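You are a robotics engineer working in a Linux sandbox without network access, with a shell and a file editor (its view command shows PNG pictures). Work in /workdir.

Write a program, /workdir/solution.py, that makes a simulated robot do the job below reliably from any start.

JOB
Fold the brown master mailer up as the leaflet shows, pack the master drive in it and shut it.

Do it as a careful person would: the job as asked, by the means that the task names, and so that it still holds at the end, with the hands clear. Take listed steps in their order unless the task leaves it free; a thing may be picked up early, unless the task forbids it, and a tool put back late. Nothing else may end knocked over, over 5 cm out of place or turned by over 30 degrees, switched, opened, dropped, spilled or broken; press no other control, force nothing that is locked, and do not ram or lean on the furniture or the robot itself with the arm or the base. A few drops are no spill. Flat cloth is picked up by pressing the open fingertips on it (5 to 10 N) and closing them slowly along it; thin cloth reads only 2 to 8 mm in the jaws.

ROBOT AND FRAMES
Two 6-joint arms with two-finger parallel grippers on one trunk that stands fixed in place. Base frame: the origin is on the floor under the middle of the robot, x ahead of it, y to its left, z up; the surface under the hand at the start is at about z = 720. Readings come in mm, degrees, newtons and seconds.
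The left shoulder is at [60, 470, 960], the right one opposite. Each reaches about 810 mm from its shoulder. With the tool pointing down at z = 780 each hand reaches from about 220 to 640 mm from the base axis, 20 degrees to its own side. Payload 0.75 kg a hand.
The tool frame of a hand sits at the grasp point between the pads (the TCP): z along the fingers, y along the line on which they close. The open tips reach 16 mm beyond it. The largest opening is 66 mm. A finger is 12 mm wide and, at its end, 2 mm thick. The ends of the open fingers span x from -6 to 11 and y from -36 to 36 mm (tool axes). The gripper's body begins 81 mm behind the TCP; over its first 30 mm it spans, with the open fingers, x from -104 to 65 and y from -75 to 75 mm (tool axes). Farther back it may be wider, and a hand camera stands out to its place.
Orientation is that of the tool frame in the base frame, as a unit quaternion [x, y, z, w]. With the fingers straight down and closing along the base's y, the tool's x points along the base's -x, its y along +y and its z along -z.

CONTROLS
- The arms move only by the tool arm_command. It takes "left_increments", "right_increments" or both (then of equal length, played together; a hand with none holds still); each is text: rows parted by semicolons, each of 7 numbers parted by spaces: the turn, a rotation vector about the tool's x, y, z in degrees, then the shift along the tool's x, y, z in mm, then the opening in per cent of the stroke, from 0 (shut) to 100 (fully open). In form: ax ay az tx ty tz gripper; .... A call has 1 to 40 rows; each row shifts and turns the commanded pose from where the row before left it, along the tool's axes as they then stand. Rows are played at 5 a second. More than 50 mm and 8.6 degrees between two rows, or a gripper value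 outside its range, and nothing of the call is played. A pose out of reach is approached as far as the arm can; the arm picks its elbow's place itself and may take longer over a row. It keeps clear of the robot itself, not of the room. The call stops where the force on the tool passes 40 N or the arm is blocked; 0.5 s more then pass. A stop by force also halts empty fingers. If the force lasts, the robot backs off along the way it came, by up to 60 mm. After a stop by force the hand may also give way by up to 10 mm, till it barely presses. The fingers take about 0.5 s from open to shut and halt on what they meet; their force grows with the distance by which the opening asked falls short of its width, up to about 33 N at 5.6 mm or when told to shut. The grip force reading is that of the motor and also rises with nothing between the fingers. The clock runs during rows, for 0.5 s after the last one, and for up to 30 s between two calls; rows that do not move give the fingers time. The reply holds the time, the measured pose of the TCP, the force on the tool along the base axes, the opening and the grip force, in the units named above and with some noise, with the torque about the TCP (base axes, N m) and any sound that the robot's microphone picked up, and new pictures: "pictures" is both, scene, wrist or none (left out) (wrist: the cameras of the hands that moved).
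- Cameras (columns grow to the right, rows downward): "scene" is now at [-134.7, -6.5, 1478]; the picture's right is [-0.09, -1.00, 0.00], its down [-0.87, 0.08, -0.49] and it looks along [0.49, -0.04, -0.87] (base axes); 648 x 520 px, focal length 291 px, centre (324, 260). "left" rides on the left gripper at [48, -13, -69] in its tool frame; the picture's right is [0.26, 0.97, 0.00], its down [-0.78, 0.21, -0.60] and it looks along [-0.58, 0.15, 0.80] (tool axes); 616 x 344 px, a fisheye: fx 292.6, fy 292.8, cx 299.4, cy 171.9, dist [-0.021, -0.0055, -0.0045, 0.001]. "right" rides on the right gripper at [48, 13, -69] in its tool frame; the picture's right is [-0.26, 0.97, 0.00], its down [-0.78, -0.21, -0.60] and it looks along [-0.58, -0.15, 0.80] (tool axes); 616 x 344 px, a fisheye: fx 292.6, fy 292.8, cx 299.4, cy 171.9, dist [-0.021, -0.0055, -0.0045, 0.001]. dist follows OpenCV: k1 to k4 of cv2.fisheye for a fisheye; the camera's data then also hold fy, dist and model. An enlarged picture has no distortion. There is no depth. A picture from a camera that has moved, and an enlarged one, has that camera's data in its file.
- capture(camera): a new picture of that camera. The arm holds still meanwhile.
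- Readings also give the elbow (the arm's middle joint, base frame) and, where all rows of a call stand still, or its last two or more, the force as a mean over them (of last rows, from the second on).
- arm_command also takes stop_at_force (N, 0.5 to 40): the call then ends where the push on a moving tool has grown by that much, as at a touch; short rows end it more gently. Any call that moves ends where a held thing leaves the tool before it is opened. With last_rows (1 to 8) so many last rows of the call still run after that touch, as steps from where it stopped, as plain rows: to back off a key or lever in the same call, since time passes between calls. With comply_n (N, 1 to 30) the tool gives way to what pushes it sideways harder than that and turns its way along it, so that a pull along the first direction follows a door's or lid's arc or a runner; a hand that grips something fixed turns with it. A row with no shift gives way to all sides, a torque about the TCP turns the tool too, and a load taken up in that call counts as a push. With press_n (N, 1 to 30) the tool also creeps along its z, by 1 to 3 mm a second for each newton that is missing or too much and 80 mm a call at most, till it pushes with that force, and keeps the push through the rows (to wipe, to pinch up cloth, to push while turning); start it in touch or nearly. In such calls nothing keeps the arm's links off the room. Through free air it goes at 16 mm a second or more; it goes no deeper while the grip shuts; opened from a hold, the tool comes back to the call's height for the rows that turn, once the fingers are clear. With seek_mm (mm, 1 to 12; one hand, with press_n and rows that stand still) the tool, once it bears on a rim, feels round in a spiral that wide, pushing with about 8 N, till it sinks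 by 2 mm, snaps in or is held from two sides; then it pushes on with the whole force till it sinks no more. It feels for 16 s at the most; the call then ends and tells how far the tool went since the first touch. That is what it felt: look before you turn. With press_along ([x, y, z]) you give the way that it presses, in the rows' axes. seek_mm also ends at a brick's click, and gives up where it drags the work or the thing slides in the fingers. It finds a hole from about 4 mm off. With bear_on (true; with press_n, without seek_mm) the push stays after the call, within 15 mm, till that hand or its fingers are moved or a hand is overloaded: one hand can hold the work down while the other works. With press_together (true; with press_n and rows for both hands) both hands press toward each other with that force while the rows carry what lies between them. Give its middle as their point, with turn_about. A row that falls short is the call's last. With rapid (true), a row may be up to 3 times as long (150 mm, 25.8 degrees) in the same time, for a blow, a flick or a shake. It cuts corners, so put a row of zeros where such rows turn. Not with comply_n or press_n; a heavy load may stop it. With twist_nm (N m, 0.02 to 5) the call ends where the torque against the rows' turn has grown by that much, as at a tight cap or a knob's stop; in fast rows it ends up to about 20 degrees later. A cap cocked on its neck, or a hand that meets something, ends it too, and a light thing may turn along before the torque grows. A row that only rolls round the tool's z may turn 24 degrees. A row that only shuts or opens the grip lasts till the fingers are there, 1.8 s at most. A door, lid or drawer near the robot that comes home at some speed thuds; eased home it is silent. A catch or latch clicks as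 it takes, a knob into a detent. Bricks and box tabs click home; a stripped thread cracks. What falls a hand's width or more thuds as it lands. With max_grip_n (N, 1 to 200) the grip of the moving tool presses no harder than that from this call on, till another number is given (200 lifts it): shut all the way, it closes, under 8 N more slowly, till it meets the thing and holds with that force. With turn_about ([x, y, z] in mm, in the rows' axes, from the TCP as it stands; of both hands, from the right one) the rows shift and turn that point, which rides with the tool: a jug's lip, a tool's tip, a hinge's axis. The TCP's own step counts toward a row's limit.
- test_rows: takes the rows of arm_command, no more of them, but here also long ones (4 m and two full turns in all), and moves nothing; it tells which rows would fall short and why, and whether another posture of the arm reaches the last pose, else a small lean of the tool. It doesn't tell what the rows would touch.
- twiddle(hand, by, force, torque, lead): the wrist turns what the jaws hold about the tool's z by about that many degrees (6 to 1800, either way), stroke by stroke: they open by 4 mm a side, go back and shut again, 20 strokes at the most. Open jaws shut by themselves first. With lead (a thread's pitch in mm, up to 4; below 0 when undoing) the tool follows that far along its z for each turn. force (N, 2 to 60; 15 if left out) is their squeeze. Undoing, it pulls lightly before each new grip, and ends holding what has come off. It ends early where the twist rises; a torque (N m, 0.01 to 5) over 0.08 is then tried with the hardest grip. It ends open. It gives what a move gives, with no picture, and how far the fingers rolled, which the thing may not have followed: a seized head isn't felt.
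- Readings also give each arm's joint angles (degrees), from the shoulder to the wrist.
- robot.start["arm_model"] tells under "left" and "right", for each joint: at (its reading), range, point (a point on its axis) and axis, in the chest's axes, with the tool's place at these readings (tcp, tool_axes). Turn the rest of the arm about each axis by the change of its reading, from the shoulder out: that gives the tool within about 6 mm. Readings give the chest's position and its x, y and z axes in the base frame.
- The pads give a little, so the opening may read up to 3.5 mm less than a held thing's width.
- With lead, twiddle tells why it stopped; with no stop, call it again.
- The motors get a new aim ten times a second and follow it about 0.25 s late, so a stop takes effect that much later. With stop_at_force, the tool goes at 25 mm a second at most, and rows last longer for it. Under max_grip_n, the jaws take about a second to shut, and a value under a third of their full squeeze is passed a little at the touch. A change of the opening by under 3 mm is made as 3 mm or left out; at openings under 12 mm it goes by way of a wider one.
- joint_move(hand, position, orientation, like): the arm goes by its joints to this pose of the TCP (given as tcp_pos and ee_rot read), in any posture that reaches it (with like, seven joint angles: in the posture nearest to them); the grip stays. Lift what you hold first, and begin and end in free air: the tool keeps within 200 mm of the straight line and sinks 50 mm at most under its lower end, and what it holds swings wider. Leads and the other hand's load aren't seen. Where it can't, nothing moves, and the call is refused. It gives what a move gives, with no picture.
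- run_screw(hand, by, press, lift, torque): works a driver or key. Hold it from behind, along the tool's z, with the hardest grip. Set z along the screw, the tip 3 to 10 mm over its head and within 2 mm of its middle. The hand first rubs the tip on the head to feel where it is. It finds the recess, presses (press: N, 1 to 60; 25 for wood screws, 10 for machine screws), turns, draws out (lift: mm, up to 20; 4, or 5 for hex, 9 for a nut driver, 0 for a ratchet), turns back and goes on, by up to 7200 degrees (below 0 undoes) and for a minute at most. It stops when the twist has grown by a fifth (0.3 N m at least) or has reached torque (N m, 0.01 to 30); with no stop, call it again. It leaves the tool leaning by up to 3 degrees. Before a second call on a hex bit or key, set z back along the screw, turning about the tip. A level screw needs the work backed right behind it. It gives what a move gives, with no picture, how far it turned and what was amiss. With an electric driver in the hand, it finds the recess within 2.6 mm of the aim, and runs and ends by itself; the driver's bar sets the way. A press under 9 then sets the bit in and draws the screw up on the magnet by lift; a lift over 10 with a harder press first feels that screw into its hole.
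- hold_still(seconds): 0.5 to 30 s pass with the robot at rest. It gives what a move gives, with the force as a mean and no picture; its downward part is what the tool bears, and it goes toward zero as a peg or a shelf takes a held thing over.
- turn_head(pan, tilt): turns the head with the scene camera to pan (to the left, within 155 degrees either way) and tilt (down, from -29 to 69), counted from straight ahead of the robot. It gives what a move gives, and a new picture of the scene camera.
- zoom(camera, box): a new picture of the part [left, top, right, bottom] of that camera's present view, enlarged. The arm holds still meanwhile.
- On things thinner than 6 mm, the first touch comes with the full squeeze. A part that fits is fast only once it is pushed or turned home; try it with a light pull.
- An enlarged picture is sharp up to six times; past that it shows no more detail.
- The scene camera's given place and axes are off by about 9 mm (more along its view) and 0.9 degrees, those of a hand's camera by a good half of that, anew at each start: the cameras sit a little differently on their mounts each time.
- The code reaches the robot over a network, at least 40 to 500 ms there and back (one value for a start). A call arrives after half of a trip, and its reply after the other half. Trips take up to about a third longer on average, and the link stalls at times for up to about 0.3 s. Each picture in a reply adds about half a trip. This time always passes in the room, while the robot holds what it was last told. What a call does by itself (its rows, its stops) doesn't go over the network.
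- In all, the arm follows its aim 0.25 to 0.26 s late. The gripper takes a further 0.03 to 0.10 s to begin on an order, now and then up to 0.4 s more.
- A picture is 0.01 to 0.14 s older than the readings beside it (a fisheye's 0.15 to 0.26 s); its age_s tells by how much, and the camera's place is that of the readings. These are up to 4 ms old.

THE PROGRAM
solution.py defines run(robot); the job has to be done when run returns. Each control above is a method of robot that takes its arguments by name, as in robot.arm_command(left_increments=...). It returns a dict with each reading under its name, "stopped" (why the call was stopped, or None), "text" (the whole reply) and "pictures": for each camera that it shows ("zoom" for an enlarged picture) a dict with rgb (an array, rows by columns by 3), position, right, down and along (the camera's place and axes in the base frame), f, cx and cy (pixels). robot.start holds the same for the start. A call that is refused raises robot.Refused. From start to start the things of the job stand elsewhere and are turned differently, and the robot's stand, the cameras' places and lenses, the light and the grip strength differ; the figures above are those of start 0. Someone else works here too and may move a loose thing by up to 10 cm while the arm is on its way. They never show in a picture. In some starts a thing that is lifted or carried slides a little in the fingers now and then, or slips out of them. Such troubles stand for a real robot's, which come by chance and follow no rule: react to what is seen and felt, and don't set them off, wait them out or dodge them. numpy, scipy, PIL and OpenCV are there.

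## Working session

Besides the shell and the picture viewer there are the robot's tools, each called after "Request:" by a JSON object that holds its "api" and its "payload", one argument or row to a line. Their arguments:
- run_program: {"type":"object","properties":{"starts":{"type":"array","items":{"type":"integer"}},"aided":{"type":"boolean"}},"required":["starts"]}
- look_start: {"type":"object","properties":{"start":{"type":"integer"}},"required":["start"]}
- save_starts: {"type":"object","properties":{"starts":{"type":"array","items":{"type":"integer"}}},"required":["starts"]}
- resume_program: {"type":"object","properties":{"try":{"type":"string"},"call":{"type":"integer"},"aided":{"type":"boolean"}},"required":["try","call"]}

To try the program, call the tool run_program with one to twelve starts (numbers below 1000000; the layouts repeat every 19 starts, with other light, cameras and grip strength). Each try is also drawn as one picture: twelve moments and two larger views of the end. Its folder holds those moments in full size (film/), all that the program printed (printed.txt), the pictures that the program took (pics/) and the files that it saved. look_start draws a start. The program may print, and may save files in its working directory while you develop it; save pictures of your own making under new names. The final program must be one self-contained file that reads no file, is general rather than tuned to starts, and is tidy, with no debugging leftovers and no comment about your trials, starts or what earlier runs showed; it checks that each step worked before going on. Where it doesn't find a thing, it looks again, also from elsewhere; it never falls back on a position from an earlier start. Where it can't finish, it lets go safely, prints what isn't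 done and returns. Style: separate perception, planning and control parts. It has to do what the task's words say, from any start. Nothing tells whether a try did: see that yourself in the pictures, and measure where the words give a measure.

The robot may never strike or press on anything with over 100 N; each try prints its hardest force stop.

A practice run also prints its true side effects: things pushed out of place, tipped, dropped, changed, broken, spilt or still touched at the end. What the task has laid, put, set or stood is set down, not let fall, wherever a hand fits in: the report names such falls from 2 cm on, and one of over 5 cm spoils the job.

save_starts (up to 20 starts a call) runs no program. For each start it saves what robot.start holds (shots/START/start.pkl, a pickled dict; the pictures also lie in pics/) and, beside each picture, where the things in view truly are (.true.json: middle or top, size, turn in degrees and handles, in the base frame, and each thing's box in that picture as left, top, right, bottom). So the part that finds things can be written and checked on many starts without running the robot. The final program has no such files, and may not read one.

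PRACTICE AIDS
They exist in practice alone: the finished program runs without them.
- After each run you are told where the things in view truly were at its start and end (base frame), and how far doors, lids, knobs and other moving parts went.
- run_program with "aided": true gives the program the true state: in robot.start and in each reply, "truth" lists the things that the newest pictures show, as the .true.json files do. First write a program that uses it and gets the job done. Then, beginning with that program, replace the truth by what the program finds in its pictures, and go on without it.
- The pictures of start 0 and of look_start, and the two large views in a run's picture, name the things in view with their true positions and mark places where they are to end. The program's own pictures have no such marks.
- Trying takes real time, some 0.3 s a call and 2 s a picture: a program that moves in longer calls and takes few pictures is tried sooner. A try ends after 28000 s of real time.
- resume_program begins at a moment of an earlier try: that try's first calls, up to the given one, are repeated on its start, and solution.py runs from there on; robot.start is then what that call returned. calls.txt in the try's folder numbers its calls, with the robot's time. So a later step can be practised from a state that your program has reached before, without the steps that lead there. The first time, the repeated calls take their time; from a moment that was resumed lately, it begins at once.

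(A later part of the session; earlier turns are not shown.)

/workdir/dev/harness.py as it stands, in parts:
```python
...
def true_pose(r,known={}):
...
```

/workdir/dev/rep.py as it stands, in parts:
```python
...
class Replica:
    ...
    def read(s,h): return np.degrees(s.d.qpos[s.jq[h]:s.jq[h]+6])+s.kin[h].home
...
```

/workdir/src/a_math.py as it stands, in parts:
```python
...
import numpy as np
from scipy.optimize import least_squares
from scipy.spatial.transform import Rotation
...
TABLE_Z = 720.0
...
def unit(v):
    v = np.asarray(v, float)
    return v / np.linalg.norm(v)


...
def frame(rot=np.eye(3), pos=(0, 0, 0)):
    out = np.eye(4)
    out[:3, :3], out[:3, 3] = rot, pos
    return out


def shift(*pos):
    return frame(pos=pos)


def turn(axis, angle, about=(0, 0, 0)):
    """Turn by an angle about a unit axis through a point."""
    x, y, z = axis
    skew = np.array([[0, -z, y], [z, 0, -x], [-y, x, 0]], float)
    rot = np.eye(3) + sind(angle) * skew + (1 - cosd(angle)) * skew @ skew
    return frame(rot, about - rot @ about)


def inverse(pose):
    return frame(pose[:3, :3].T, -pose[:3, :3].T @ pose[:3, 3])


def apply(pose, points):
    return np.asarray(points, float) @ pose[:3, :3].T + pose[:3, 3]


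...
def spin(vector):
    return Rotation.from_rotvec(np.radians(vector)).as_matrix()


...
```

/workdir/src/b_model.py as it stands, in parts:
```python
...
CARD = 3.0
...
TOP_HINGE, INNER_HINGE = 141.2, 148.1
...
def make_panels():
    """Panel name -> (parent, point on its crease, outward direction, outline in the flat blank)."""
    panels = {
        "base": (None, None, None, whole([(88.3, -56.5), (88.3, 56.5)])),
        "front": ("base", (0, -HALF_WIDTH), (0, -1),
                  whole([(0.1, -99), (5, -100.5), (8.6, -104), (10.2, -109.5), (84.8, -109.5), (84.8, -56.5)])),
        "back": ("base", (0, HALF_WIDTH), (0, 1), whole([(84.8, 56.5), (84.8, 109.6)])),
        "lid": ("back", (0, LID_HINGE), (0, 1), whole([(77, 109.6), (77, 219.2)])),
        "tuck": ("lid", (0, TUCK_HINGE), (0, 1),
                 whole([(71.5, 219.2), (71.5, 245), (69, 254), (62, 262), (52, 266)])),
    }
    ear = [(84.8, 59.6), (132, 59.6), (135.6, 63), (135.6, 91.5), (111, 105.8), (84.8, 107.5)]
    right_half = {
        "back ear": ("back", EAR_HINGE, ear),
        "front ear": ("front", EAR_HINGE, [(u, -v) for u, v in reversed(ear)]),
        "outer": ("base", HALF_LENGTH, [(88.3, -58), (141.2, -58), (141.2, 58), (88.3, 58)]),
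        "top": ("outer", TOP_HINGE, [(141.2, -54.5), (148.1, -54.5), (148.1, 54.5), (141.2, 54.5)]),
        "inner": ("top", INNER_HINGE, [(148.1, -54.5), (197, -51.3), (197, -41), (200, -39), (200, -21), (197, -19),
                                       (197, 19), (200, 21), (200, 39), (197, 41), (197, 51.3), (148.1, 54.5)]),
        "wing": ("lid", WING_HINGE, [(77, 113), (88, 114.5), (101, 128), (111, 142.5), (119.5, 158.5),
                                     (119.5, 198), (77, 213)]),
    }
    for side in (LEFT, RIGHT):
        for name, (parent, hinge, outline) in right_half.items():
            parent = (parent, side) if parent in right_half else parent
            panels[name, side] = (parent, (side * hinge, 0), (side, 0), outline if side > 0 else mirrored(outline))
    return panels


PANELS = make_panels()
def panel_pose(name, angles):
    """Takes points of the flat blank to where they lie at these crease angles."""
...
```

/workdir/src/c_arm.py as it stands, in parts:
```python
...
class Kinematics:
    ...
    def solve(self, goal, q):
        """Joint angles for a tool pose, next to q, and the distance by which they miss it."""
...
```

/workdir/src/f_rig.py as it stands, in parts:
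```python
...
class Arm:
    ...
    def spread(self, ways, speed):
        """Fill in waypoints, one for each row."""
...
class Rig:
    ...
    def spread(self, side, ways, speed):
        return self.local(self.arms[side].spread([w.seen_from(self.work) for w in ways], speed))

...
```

View /workdir/pics/t.png

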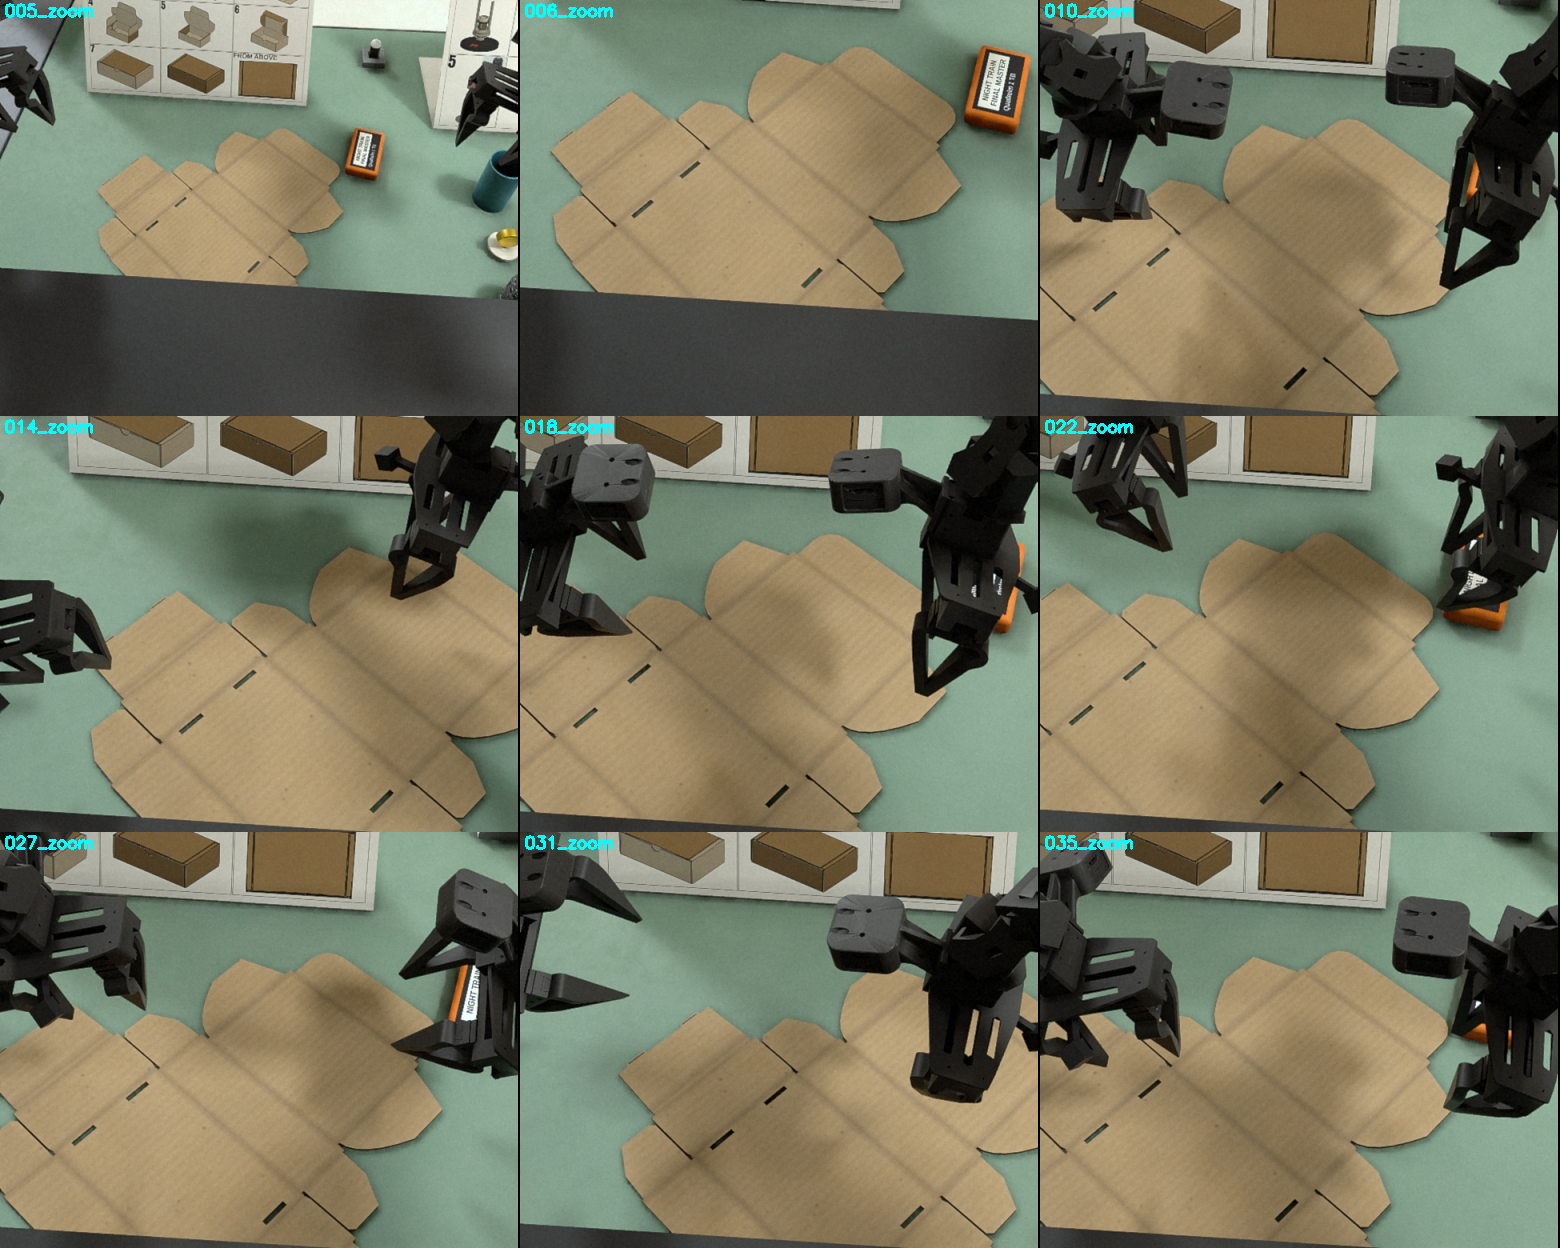

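```bash
cd /workdir; cat > dev/v0.py <<'E'
import pickle,glob,sys,time
for _f in ('src/a_math.py','src/b_model.py','src/c_arm.py','src/e_plan.py','dev/harness.py'): exec(open('/workdir/'+_f).read())
from scipy.optimize import minimize
def load(run): return pickle.load(open(glob.glob('/workdir/runs/'+run+'*/rec.pkl')[0],'rb'))
def tool(r,h): return frame(Rotation.from_quat(r[h+'_ee_rot']).as_matrix(),r[h+'_tcp_pos'])
class View:
    def __init__(s,p,fix=np.eye(4)):
        s.p=p; s.raw=frame(np.column_stack([p['right'],p['down'],p['along']]),p['position']); s.fix=fix
        s.rgb=cv2.GaussianBlur(p['rgb'].astype(np.float32),(0,0),.8); s.warm=np.log((s.rgb[...,0]+6)/(s.rgb[...,1]+6)); s.light=s.rgb.max(2)
    def project(s,P):
        q=apply(np.linalg.inv(s.fix@s.raw),P); return q[...,:2]/q[...,2:]*s.p['f']+(s.p['cx']-.5,s.p['cy']-.5)
def sheet(ims,n,name='t'):
    ims=list(ims)
    while len(ims)%n: ims.append(ims[0]*0)
    cv2.imwrite('/workdir/pics/%s.png'%name,np.vstack([np.hstack(ims[i:i+n]) for i in range(0,len(ims),n)])[...,::-1])
E
cat > /tmp/a.py <<'E'
exec(open('/workdir/dev/v0.py').read())
np.set_printoptions(precision=3)
for st in (9,12,14,8):
    L=load('038_start%d'%st); Z=[r for n,k,r in L if n=='zoom']; p=Z[1]['pictures']['zoom']; print({k:(v if k!='rgb' else v.shape) for k,v in p.items()}) if st==9 else 0
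    V=View(p); TM=true_pose(L[0][2]); 
    for nm,pt in (('card',(0,20,3)),('lid',(0,170,3)),('mat',(-150,150,0)),('mat',(-170,-80,0))):
        x,y=V.project(apply(TM,pt)).astype(int); y=min(y,515); x=np.clip(x,4,640); print(st,nm,V.rgb[y-3:y+4,x-3:x+4].mean((0,1)).round(),V.warm[y-3:y+4,x-3:x+4].mean().round(2),V.warm[y-3:y+4,x-3:x+4].std().round(3),end=' | ')
    print()
    V=View(Z[5]['pictures']['zoom']); print('  light pct',np.percentile(V.light,[2,5,10,15,20,30,50]).round())
E
python3 /tmp/a.py
```

```text
{'position': array([-118.7,    6. , 1497. ]), 'right': array([ 0.068, -0.998,  0.   ]), 'down': array([-0.729, -0.05 , -0.683]), 'along': array([ 0.681,  0.047, -0.731]), 'f': 1156.2, 'cx': 366.9, 'cy': 5.1, 'age_s': 0.045, 'rgb': (520, 648, 3)}
9 card [179. 155. 115.] 0.14 0.004 | 9 lid [154. 133.  97.] 0.14 0.006 | 9 mat [112. 137. 116.] -0.19 0.008 | 9 mat [132. 161. 141.] -0.19 0.005 | 
  light pct [ 11.  21.  42.  72. 105. 122. 140.]
12 card [185. 141.  92.] 0.27 0.002 | 12 lid [195. 149.  98.] 0.26 0.002 | 12 mat [145. 156. 122.] -0.07 0.002 | 12 mat [139. 150. 118.] -0.08 0.002 | 
  light pct [ 15.  23.  36.  70. 107. 129. 153.]
14 card [119.  96.  64.] 0.2 0.005 | 14 lid [146. 120.  84.] 0.19 0.006 | 14 mat [116. 136. 115.] -0.16 0.006 | 14 mat [50. 48. 45.] 0.04 0.008 | 
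  light pct [ 10.  16.  24.  56.  92. 105. 133.]
8 card [140. 109.  67.] 0.24 0.006 | 8 lid [154. 120.  77.] 0.24 0.007 | 8 mat [112. 126.  96.] -0.11 0.007 | 8 mat [37. 33. 27.] 0.11 0.025 | 
  light pct [  9.  15.  28.  48.  70.  94. 120.]
```

```bash
cd /workdir; cat > src/d_see.py <<'E'


# ======================================================================
# Perception: fitting the models to pictures of the scene camera
# ======================================================================


def ramp(value, low, high):
    return np.clip((value - low) / (high - low), 0, 1)


def sample(image, pixels):
    return map_coordinates(image, [pixels[..., 1], pixels[..., 0]], order=1)


class View:
    """A picture, with a correction for the camera's given pose."""

    def __init__(self, picture, correction=np.eye(4)):
        self.given = frame(np.column_stack([picture[k] for k in ("right", "down", "along")]), picture["position"])
        self.correction = correction
        self.focal, self.centre = picture["f"], np.array([picture["cx"], picture["cy"]]) - 0.5
        rgb = cv2.GaussianBlur(picture["rgb"].astype(np.float32), (0, 0), 0.8)
        red, green, blue = np.log(rgb + 6).transpose(2, 0, 1)
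        self.light, self.warmth, self.greenness = rgb.max(axis=2), red - blue, green - (red + blue) / 2
        self.redness = red - green

    @property
    def pose(self):
        return self.correction @ self.given

    def project(self, points):
        seen = apply(np.linalg.inv(self.pose), points)
        return seen[..., :2] / seen[..., 2:] * self.focal + self.centre

    def scale(self, point):
        """Pixels per mm at a point."""
        return self.focal / ((point - self.pose[:3, 3]) @ self.pose[:3, 2])

    def from_above(self, image, corner, shape, step, z=TABLE_Z):
        """The image laid onto a level plane; rows run along x and columns along y."""
        grid = np.stack(np.mgrid[:shape[0], :shape[1]], axis=-1) * step + corner
        pixels = self.project(np.dstack([grid, np.full(shape, z)])).astype(np.float32)
        return cv2.remap(image.astype(np.float32), pixels[..., 0], pixels[..., 1], cv2.INTER_LINEAR)

    def onto_plane(self, points, z=TABLE_Z):
        """Where the lines of sight through points meet a level plane."""
        eye = self.pose[:3, 3]
        return (eye + (points - eye) * (z - eye[2]) / (points[..., 2:] - eye[2]))[..., :2]


class Palette:
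    """Colours are told apart relative to the mat's, which shows the light and the camera's cast."""

    def __init__(self, view):
        light, warmth, greenness, redness = (view.from_above(image, (260, -250), (75, 150), 4).ravel() for image in
                                             (view.light, view.warmth, view.greenness, view.redness))
        lit = light > 0.5 * np.percentile(light, 75)
        mat = lit & (redness < np.percentile(redness[lit], 20) + 0.08)
        self.light, self.warmth, self.redness = (np.median(v[mat]) for v in (light, warmth, redness))

    def dark(self, view):
        return 1 - ramp(view.light / self.light, 0.2, 0.42)

    def orange(self, view):
        return ramp(view.redness - self.redness, 0.55, 0.75)

    def card(self, view):
        """1 on card, -1 on mat or paper and 0 where it cannot be told."""
        brown = 2 * ramp(view.warmth - self.warmth, 0.14, 0.4) - 1
        return brown * (1 - self.dark(view)) * (1 - self.orange(view))


def slab(outline, low, high):
    return np.array([(u, v, z) for z in (low, high) for u, v in outline], float)


SLABS = {name: slab(panel[3], 0, CARD) for name, panel in PANELS.items()}


def mailer_solids(pose, angles):
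    return [apply(pose @ panel_pose(name, angles), corners) for name, corners in SLABS.items()]


def painted(shape, solids_in_pixels):
    mask = np.zeros(shape, np.uint8)
    for corners in solids_in_pixels:
        cv2.fillConvexPoly(mask, cv2.convexHull(np.round(corners * 16).astype(np.int32)), 1, shift=4)
    return mask


def outline_samples(view, solids, spacing=5):
    """Samples along the silhouette of convex solids: weights on their corners, and outward normals."""
    pixels = [view.project(corners) for corners in solids]
    mask, flat = painted(view.light.shape, pixels), np.vstack(pixels)
    weights, normals, first = [], [], 0
    for corners in pixels:
        hull = first + cv2.convexHull(corners.astype(np.float32), returnPoints=False).ravel()
        for a, b in zip(hull, np.roll(hull, -1)):
            along = flat[b] - flat[a]
            for part in np.arange(spacing / 2, np.linalg.norm(along), spacing) / np.linalg.norm(along):
                weights.append(np.zeros(len(flat)))
                weights[-1][[a, b]] = 1 - part, part
                normals.append(unit((along[1], -along[0])))
        first += len(corners)
    weights, normals = np.array(weights), np.array(normals)
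    spots = weights @ flat
    free = sum(sample(mask.astype(float), spots + away * normals) for away in (2.5, 5)) < 0.5
    free &= ((spots > 3) & (spots < np.array(mask.shape[::-1]) - 4)).all(axis=1)
    return weights[free], normals[free]


def find_steps(evidence, spots, normals, reach, margin):
    """Along each normal, where the evidence turns from inside to outside, and whether that is clear."""
    offsets = np.arange(-reach - margin, reach + margin + 0.1, 0.5)
    profiles = sample(evidence, spots[:, None] + offsets[:, None] * normals[:, None])
    size = int(2 * margin)
    sums = np.cumsum(profiles + 0.15 * (1 - np.abs(profiles)), axis=1)
    inside, outside = sums[:, size:-size] - sums[:, :-2 * size], sums[:, size:-size] - sums[:, 2 * size:]
    best = (inside + outside - 0.02 * np.abs(offsets[size:-size])).argmax(axis=1)
    rows = np.arange(len(spots))
    return offsets[size + best] + 0.25, (inside[rows, best] > 0.35 * size) & (outside[rows, best] > 0.5 * size)


def fit_outline(view, evidence, build, spread, reaches):
    """Fit build(x), a list of convex solids, to the edges in the evidence; x starts at 0 and has a known spread.

    Gives x, how uncertain it is, and the share of the outline that is found where it is then expected.
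    """
    x = np.zeros(len(spread))
    scale = view.scale(build(x)[0][0])
    for reach in reaches:
        weights, normals = outline_samples(view, build(x))
        spots = weights @ view.project(np.vstack(build(x)))
        offsets, clear = find_steps(evidence, spots, normals, reach * scale, 5 * scale)
        weights, normals, found = weights[clear], normals[clear], (spots + offsets[:, None] * normals)[clear]

        def misses(x):
            pixels = weights @ view.project(np.vstack(build(x)))
            return np.r_[((pixels - found) * normals).sum(axis=1) / scale, x / spread]

        result = least_squares(misses, x, loss="cauchy", f_scale=max(1, reach / 4), x_scale=spread, max_nfev=12)
        x = result.x
    doubt = np.sqrt(np.diag(np.linalg.pinv(result.jac.T @ result.jac + np.diag(0.01 / np.square(spread)))))
    return x, doubt, (np.abs(result.fun[:-len(x)]) < 2).sum() / max(1, len(clear))
E
sed -i 's/^from scipy.optimize import least_squares/from scipy.ndimage import map_coordinates\nfrom scipy.optimize import least_squares/' src/a_math.py
python3 - <<'E'
s=open('dev/v0.py').read()
s=s[:s.index('class View')]+s[s.index('def sheet'):]
s=s.replace("'src/e_plan.py'","'src/d_see.py','src/e_plan.py'")
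s+='''
def draw(V,rgb,solids,k=1,col=(255,0,255)):
    W,N=outline_samples(V,solids,3); P=W@V.project(np.vstack(solids))
    for p in P: cv2.circle(rgb,tuple((((p+.5)*k-.5)*16).astype(int)),8,col,-1,cv2.LINE_AA,4)
    return rgb
def truecam(L):
    Z=[r['pictures']['zoom'] for n,k,r in L if n=='zoom']; TM=true_pose(L[0][2]); pal=Palette(View(Z[0])); V=View(Z[1]); c=apply(TM,(0,70,0)); S=mailer_solids(TM,{})
    M=lambda x:shift(*(c+x[:3]))@frame(spin(x[3:]))@shift(*-c)
    x,d,q=fit_outline(V,pal.card(V),lambda x:[apply(M(x),s) for s in S],[20,20,20,1.5,1.5,1.5],(35,25,15,8,4,3))
    return inverse(M(x)),pal,x,d,q
'''
open('dev/v0.py','w').write(s)
E
cat > /tmp/a.py <<'E'
exec(open('/workdir/dev/v0.py').read())
np.set_printoptions(precision=2); ims=[]
for st in (9,12,14,8):
    L=load('038_start%d'%st); t=time.time(); C,pal,x,d,q=truecam(L); print(st,x,d,q,vars(pal),time.time()-t)
    p=[r['pictures']['zoom'] for n,k,r in L if n=='zoom'][1]; V=View(p,C)
    ims.append(draw(V,p['rgb'].copy(),mailer_solids(true_pose(L[0][2]),{})))
sheet(ims,2)
E
python3 /tmp/a.py
```

```text
9 [ 9.04  1.03  8.1   0.95 -0.72  0.43] [0.47 0.2  0.84 0.19 0.21 0.13] 0.7177177177177178 {'light': np.float32(159.59769), 'warmth': np.float32(-0.050223727), 'redness': np.float32(-0.18651399)} 0.2818751335144043
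12 [-12.6    3.06   4.65   0.32   0.58   0.42] [0.51 0.18 0.75 0.19 0.12 0.1 ] 0.7222222222222222 {'light': np.float32(155.25473), 'warmth': np.float32(0.17511979), 'redness': np.float32(-0.066050544)} 0.3465580940246582
14 [ 0.79 14.01  8.63  0.42  0.29  0.2 ] [0.46 0.18 0.67 0.19 0.12 0.11] 0.7295774647887324 {'light': np.float32(138.81224), 'warmth': np.float32(0.0011322261), 'redness': np.float32(-0.1593726)} 0.28887939453125
8 [13.7   6.44 18.14  0.27 -0.74 -0.42] [0.47 0.23 0.67 0.18 0.13 0.13] 0.9174041297935103 {'light': np.float32(118.30245), 'warmth': np.float32(0.15485904), 'redness': np.float32(-0.10373688)} 0.2975594997406006
```

View /workdir/pics/t.png

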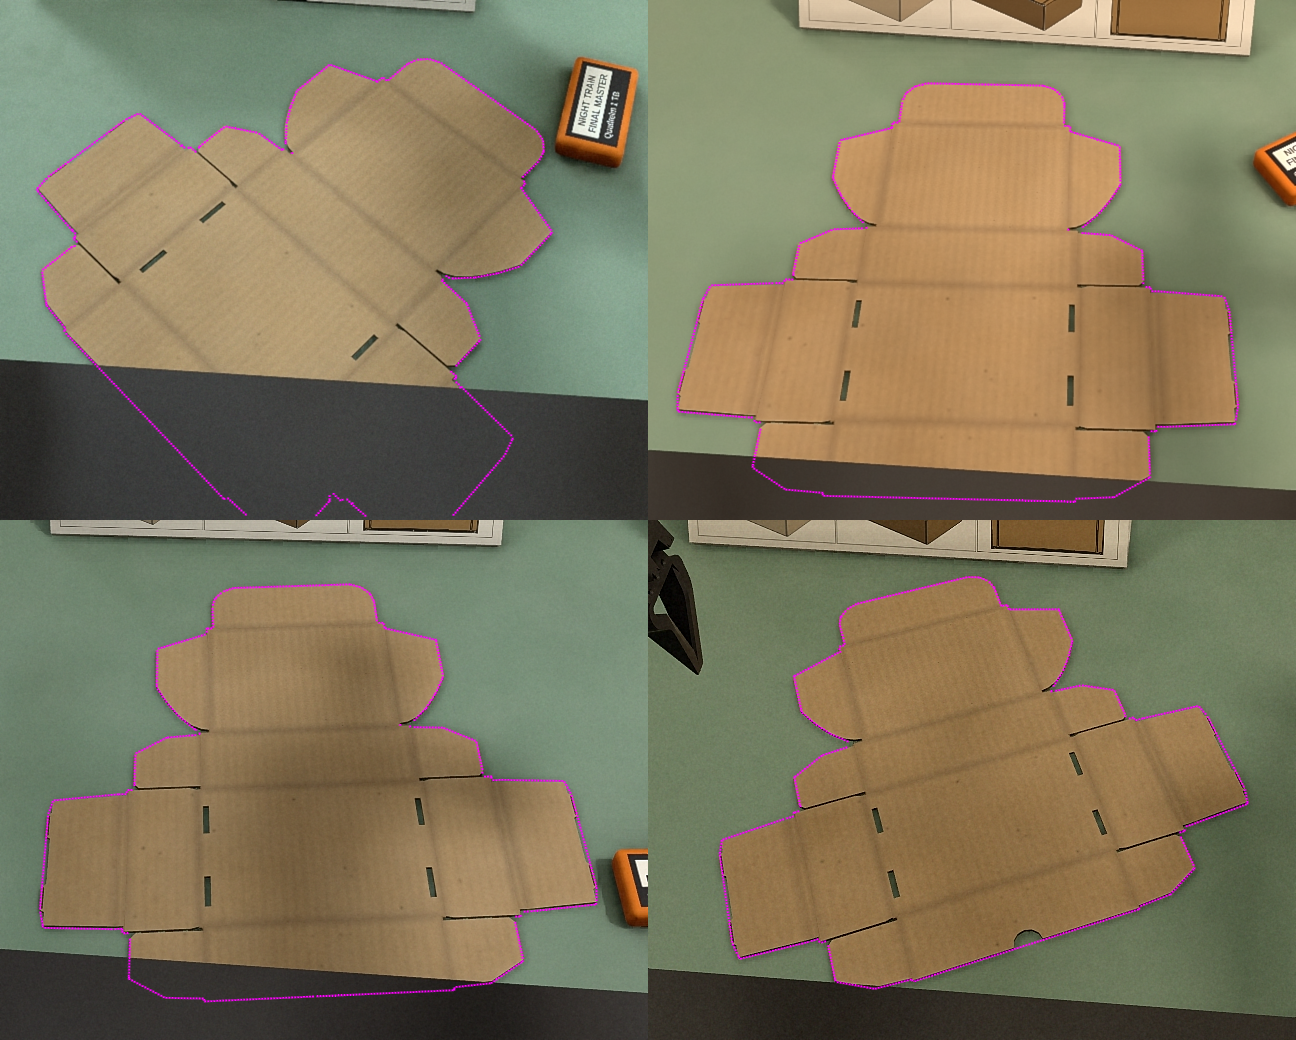

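```bash
cd /workdir; python3 - <<'E'
s=open('src/b_model.py').read()
a=s.index('        "inner": ("top"'); b=s.index('        "wing": ("lid"')
s=s[:a]+'        "inner": ("top", INNER_HINGE, [(148.1, -54.5), (197, -51.3), (197, 51.3), (148.1, 54.5)]),\n'+s[b:]
open('src/b_model.py','w').write(s)
E
cat > /tmp/a.py <<'E'
exec(open('/workdir/dev/v0.py').read())
ims=[]
sec=[(16,-2,10,0,2),(0,-6,13,0,9),(-20,-13,21,2,17)]
L=load('038_start12'); C,pal,*_=truecam(L)
for r in [r for n,k,r in L if n=='zoom'][2:]:
    p=r['pictures']['zoom']; V=View(p,C)
    for h in ('left','right'):
        T=tool(r,h); o=r[h+'_opening']/2
        S=[apply(T,[(a,g*(b+o),z) for z,x0,x1,y0,y1 in sec for a in (x0,x1) for b in (y0,y1)]) for g in (1,-1)]
        im=cv2.resize(p['rgb'],None,fx=2,fy=2,interpolation=cv2.INTER_CUBIC); im=(255*(im/255)**.6).astype(np.uint8)
        for s in S:
            q=(V.project(s)+.5)*2-.5; cv2.polylines(im,[cv2.convexHull((q*16).astype(np.int32))],True,(255,0,255),1,cv2.LINE_AA,4)
        c=V.project(apply(T,(0,0,0)))*2
        ims.append(cv2.getRectSubPix(im,(260,260),tuple(c)))
sheet(ims[:24],6)
E
python3 /tmp/a.py
```

```text
Traceback (most recent call last):
  File "/tmp/a.py", line 8, in <module>
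    T=tool(r,h); o=r[h+'_opening']/2
  File "<string>", line 5, in tool
KeyError: 'left_ee_rot'
```

View /workdir/pics/t.png

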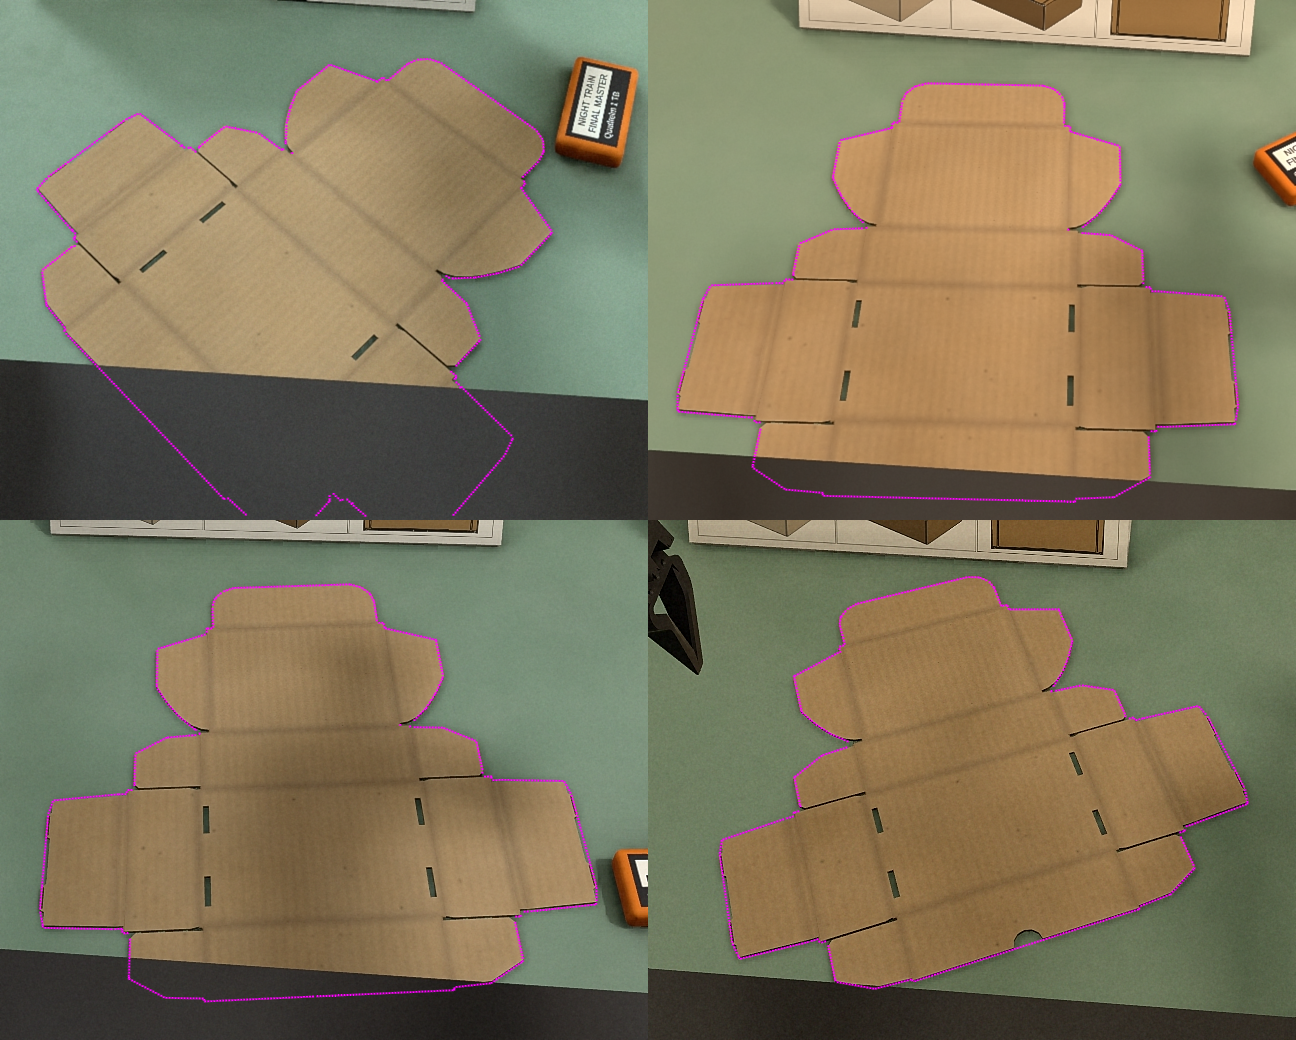

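```bash
cd /workdir; cat >> dev/v0.py <<'E'
def zooms(L):
    out=[]; last=L[0][2]
    for n,k,r in L:
        if 'left_ee_rot' in r: last=r
        if n=='zoom': out.append({**last,**r})
    return out
E
sed -i "s/for r in \[r for n,k,r in L if n=='zoom'\]\[2:\]/for r in zooms(L)[2:]/" /tmp/a.py; python3 /tmp/a.py && echo ok
```

```text
ok
```

View /workdir/pics/t.png

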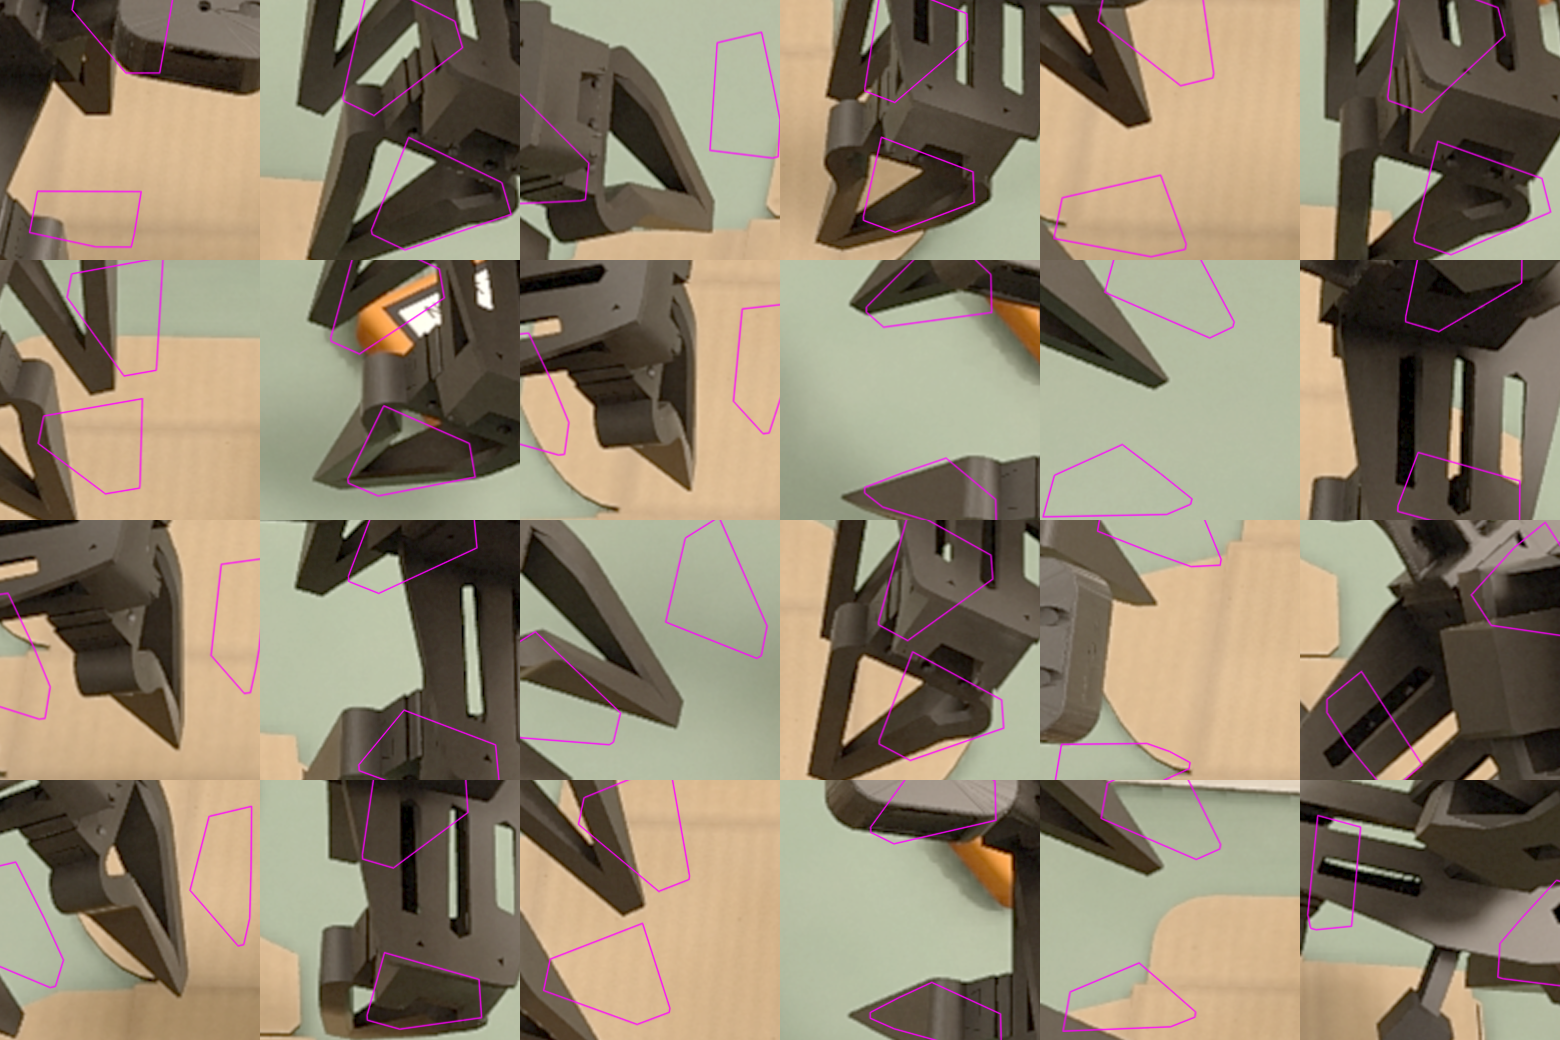

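```bash
cd /workdir; cat > /tmp/a.py <<'E'
exec(open('/workdir/dev/v0.py').read())
np.set_printoptions(precision=2)
for st in (12,8):
  L=load('038_start%d'%st); C,pal,*_=truecam(L); TM=true_pose(L[0][2]); S=mailer_solids(TM,{})
  for r in zooms(L)[:8]:
    p=r['pictures']['zoom']; V=View(p,C); c=apply(TM,(0,70,0)); M=lambda x:shift(*(c+x[:3]))@frame(spin(x[3:]))@shift(*-c)
    x,d,q=fit_outline(V,pal.card(V),lambda x:[apply(M(x),s) for s in S],[20,20,20,1.5,1.5,1.5],(35,25,15,8,4,3))
    print(st,p['rgb'].shape,p['f'],p['cx'],p['cy'],p['position'],p['along'],x,round(q,2))
E
python3 /tmp/a.py
```

```text
12 (520, 648, 3) 694.4 317.8 127.9 [-118.8    6.1 1496.9] [ 0.68  0.05 -0.73] [-0.07  0.17  0.02 -0.64 -0.48 -0.16] 0.44
12 (520, 648, 3) 1158.9 410.1 62.0 [-118.8    6.1 1496.9] [ 0.68  0.05 -0.73] [ 0.08 -0.03  0.03  0.01 -0.04  0.  ] 0.44
12 (520, 648, 3) 1296.3 322.1 88.6 [-118.8    6.1 1496.9] [ 0.68  0.05 -0.73] [-16.14   4.63   5.6   -6.2   -3.5   -1.01] 0.63
12 (520, 648, 3) 1305.8 477.3 97.0 [-118.8    6.1 1496.9] [ 0.68  0.05 -0.73] [-16.95   5.13   4.32  -6.99  -3.87  -0.85] 0.79
12 (520, 648, 3) 1305.8 322.1 89.3 [-118.8    6.1 1496.9] [ 0.68  0.05 -0.73] [-18.13   5.03   5.7   -7.35  -3.85  -1.  ] 0.69
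12 (520, 648, 3) 1305.8 291.0 85.4 [-118.8    6.1 1496.9] [ 0.68  0.05 -0.73] [-20.79   5.09   8.99  -7.53  -3.64  -1.1 ] 0.86
12 (520, 648, 3) 1305.8 345.3 89.3 [-118.8    6.1 1496.9] [ 0.68  0.05 -0.73] [-19.26   4.81   6.88  -7.22  -3.86  -0.83] 0.9
12 (520, 648, 3) 1305.8 492.8 97.0 [-118.8    6.1 1496.9] [ 0.68  0.05 -0.73] [-15.67   6.17   2.48  -7.72  -4.17  -1.16] 0.74
8 (520, 648, 3) 695.0 317.4 128.8 [-118.7    6.1 1497. ] [ 0.68  0.05 -0.73] [-0.34 -0.41  0.36  0.13  0.05  0.06] 0.94
8 (520, 648, 3) 1157.5 476.9 113.6 [-118.7    6.1 1497. ] [ 0.68  0.05 -0.73] [ 0.    0.01  0.   -0.    0.   -0.  ] 0.92
8 (520, 648, 3) 1299.5 321.5 88.3 [-118.7    6.1 1497. ] [ 0.68  0.05 -0.73] [ 2.35 -0.2  -2.96  0.22 -0.15 -0.02] 0.85
8 (520, 648, 3) 1299.5 478.5 98.1 [-118.7    6.1 1497. ] [ 0.68  0.05 -0.73] [ 0.02  0.04  0.21  0.01  0.03 -0.02] 0.84
8 (520, 648, 3) 1299.5 324.0 88.3 [-118.7    6.1 1497. ] [ 0.68  0.05 -0.73] [ 1.98 -0.04 -2.87 -0.03 -0.1  -0.12] 0.77
8 (520, 648, 3) 1300.4 289.6 85.7 [-118.7    6.1 1497. ] [ 0.68  0.05 -0.73] [ 1.29 -0.46 -1.67 -0.07 -0.01 -0.05] 0.81
8 (520, 648, 3) 1310.3 346.3 89.3 [-118.7    6.1 1497. ] [ 0.68  0.05 -0.73] [ 0.14 -0.35  0.24  0.21  0.1  -0.03] 0.86
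8 (520, 648, 3) 1299.5 490.8 98.1 [-118.7    6.1 1497. ] [ 0.68  0.05 -0.73] [ 0.63  0.5  -0.82 -0.13 -0.21  0.  ] 0.71
```

```bash
cd /workdir; python3 - <<'E'
s=open('src/d_see.py').read()
a=s.index('def fit_outline')
s=s[:a]+'''def solve(misses, x, spread, tolerance):
    """Robust least squares for an x that is expected near 0. Gives x and how uncertain it is."""
    for _ in range(4):
        miss = misses(x)
        slopes = np.column_stack([(misses(x + 0.01 * step) - miss) / 0.01 for step in np.diag(spread)])
        weighted = slopes.T / (1 + (miss / tolerance) ** 2)
        covariance = np.linalg.inv(weighted @ slopes + np.eye(len(x)))
        x = x - covariance @ (weighted @ miss + x / spread) * spread
    return x, np.sqrt(np.diag(covariance)) * spread


def fit_outline(view, evidence, build, spread, reaches):
    """Fit build(x), a list of convex solids, to the edges in the evidence; x starts at 0 and has a known spread.

    Gives x, how uncertain it is, and the share of the outline that is found where it is then expected.
    """
    x, spread = np.zeros(len(spread)), np.array(spread, float)
    scale = view.scale(build(x)[0][0])
    for reach in reaches:
        weights, normals = outline_samples(view, build(x))
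        spots = weights @ view.project(np.vstack(build(x)))
        offsets, clear = find_steps(evidence, spots, normals, reach * scale, 5 * scale)
        weights, normals, found = weights[clear], normals[clear], (spots + offsets[:, None] * normals)[clear]

        def misses(x):
            return ((weights @ view.project(np.vstack(build(x))) - found) * normals).sum(axis=1) / scale

        x, doubt = solve(misses, x, spread, max(1, reach / 3))
    return x, doubt, (np.abs(misses(x)) < 2).sum() / max(1, len(clear))


def search(view, evidence, solids, pose, reach, turns, step=4):
    """The place and turn, near a pose on the table, at which solids in that pose's frame cover the evidence best."""
    shadows = [[view.onto_plane(apply(pose @ turn((0, 0, 1), angle), corners)) for corners in solids] for angle in turns]
    points = np.vstack([np.vstack(shadow) for shadow in shadows])
    corner, shape = points.min(axis=0) - 16, tuple((np.ptp(points, axis=0) + 32).astype(int) // step)
    slack = int(reach / step)
    ground = view.from_above(evidence, corner - slack * step, tuple(np.add(shape, 2 * slack)), step)
    best = (-np.inf, pose)
    for angle, shadow in zip(turns, shadows):
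        inside = painted(shape, [(spots - corner)[:, ::-1] / step for spots in shadow])
        template = 2.0 * inside - cv2.dilate(inside, np.ones((7, 7), np.uint8))
        scores = cv2.matchTemplate(ground, template.astype(np.float32), cv2.TM_CCORR) / np.abs(template).sum()
        by = (np.array(np.unravel_index(scores.argmax(), scores.shape)) - slack) * step
        if scores.max() > best[0]:
            best = scores.max(), shift(*by, 0) @ pose @ turn((0, 0, 1), angle)
    return best
'''
open('src/d_see.py','w').write(s)
s=open('src/a_math.py').read().replace("from scipy.optimize import least_squares\n",""); open('src/a_math.py','w').write(s)
s=open('dev/v0.py').read()
s=s.replace("""    M=lambda x:shift(*(c+x[:3]))@frame(spin(x[3:]))@shift(*-c)
    x,d,q=fit_outline(V,pal.card(V),lambda x:[apply(M(x),s) for s in S],[20,20,20,1.5,1.5,1.5],(35,25,15,8,4,3))""","""    sc,P0=search(V,pal.card(V),mailer_solids(np.eye(4),{}),TM,50,range(-4,5,2)); M0=P0@inverse(TM)
    M=lambda x:shift(*(c+x[:3]))@frame(spin(x[3:]))@shift(*-c)@M0
    x,d,q=fit_outline(V,pal.card(V),lambda x:[apply(M(x),s) for s in S],[10,10,10,.7,.7,2],(10,6,4,3))""")
open('dev/v0.py','w').write(s)
E
cat > /tmp/a.py <<'E'
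exec(open('/workdir/dev/v0.py').read())
ims=[]
sec=[(16,-2,10,0,2),(0,-6,13,0,9),(-20,-13,21,2,17)]
for st in (9,14,8,12):
  L=load('038_start%d'%st); C,pal,*e=truecam(L); print(*e)
  for r in zooms(L)[2:][[slice(0,3),slice(3,6),slice(6,9),slice(7,10)][(9,14,8,12).index(st)]]:
    p=r['pictures']['zoom']; V=View(p,C)
    for h in ('left','right'):
        T=tool(r,h); o=r[h+'_opening']/2
        S=[apply(T,[(a,g*(b+o),z) for z,x0,x1,y0,y1 in sec for a in (x0,x1) for b in (y0,y1)]) for g in (1,-1)]
        im=cv2.resize(p['rgb'],None,fx=2,fy=2,interpolation=cv2.INTER_CUBIC); im=(255*(im/255)**.6).astype(np.uint8)
        for s in S:
            q=(V.project(s)+.5)*2-.5; cv2.polylines(im,[cv2.convexHull((q*16).astype(np.int32))],True,(255,0,255),1,cv2.LINE_AA,4)
        c=V.project(apply(T,(0,0,0)))*2
        ims.append(cv2.getRectSubPix(im,(260,280),tuple(c)))
sheet(ims[:24],6)
E
python3 /tmp/a.py
```

```text
[-7.2 -3.1  8.6  1.2 -0.7  0.5] [0.4 0.2 0.7 0.2 0.2 0.1] 0.7177177177177178
[-9.1 -1.9 11.7  0.2  0.6  0.1] [0.3 0.1 0.5 0.1 0.1 0.1] 0.7443820224719101
[-16.9  -2.   21.5   0.1  -0.4  -0.5] [0.3 0.2 0.5 0.1 0.1 0.1] 0.9327485380116959
[-6.4 -1.2  7.4  0.3  0.9  0.4] [0.4 0.1 0.5 0.1 0.1 0.1] 0.7423822714681441
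```

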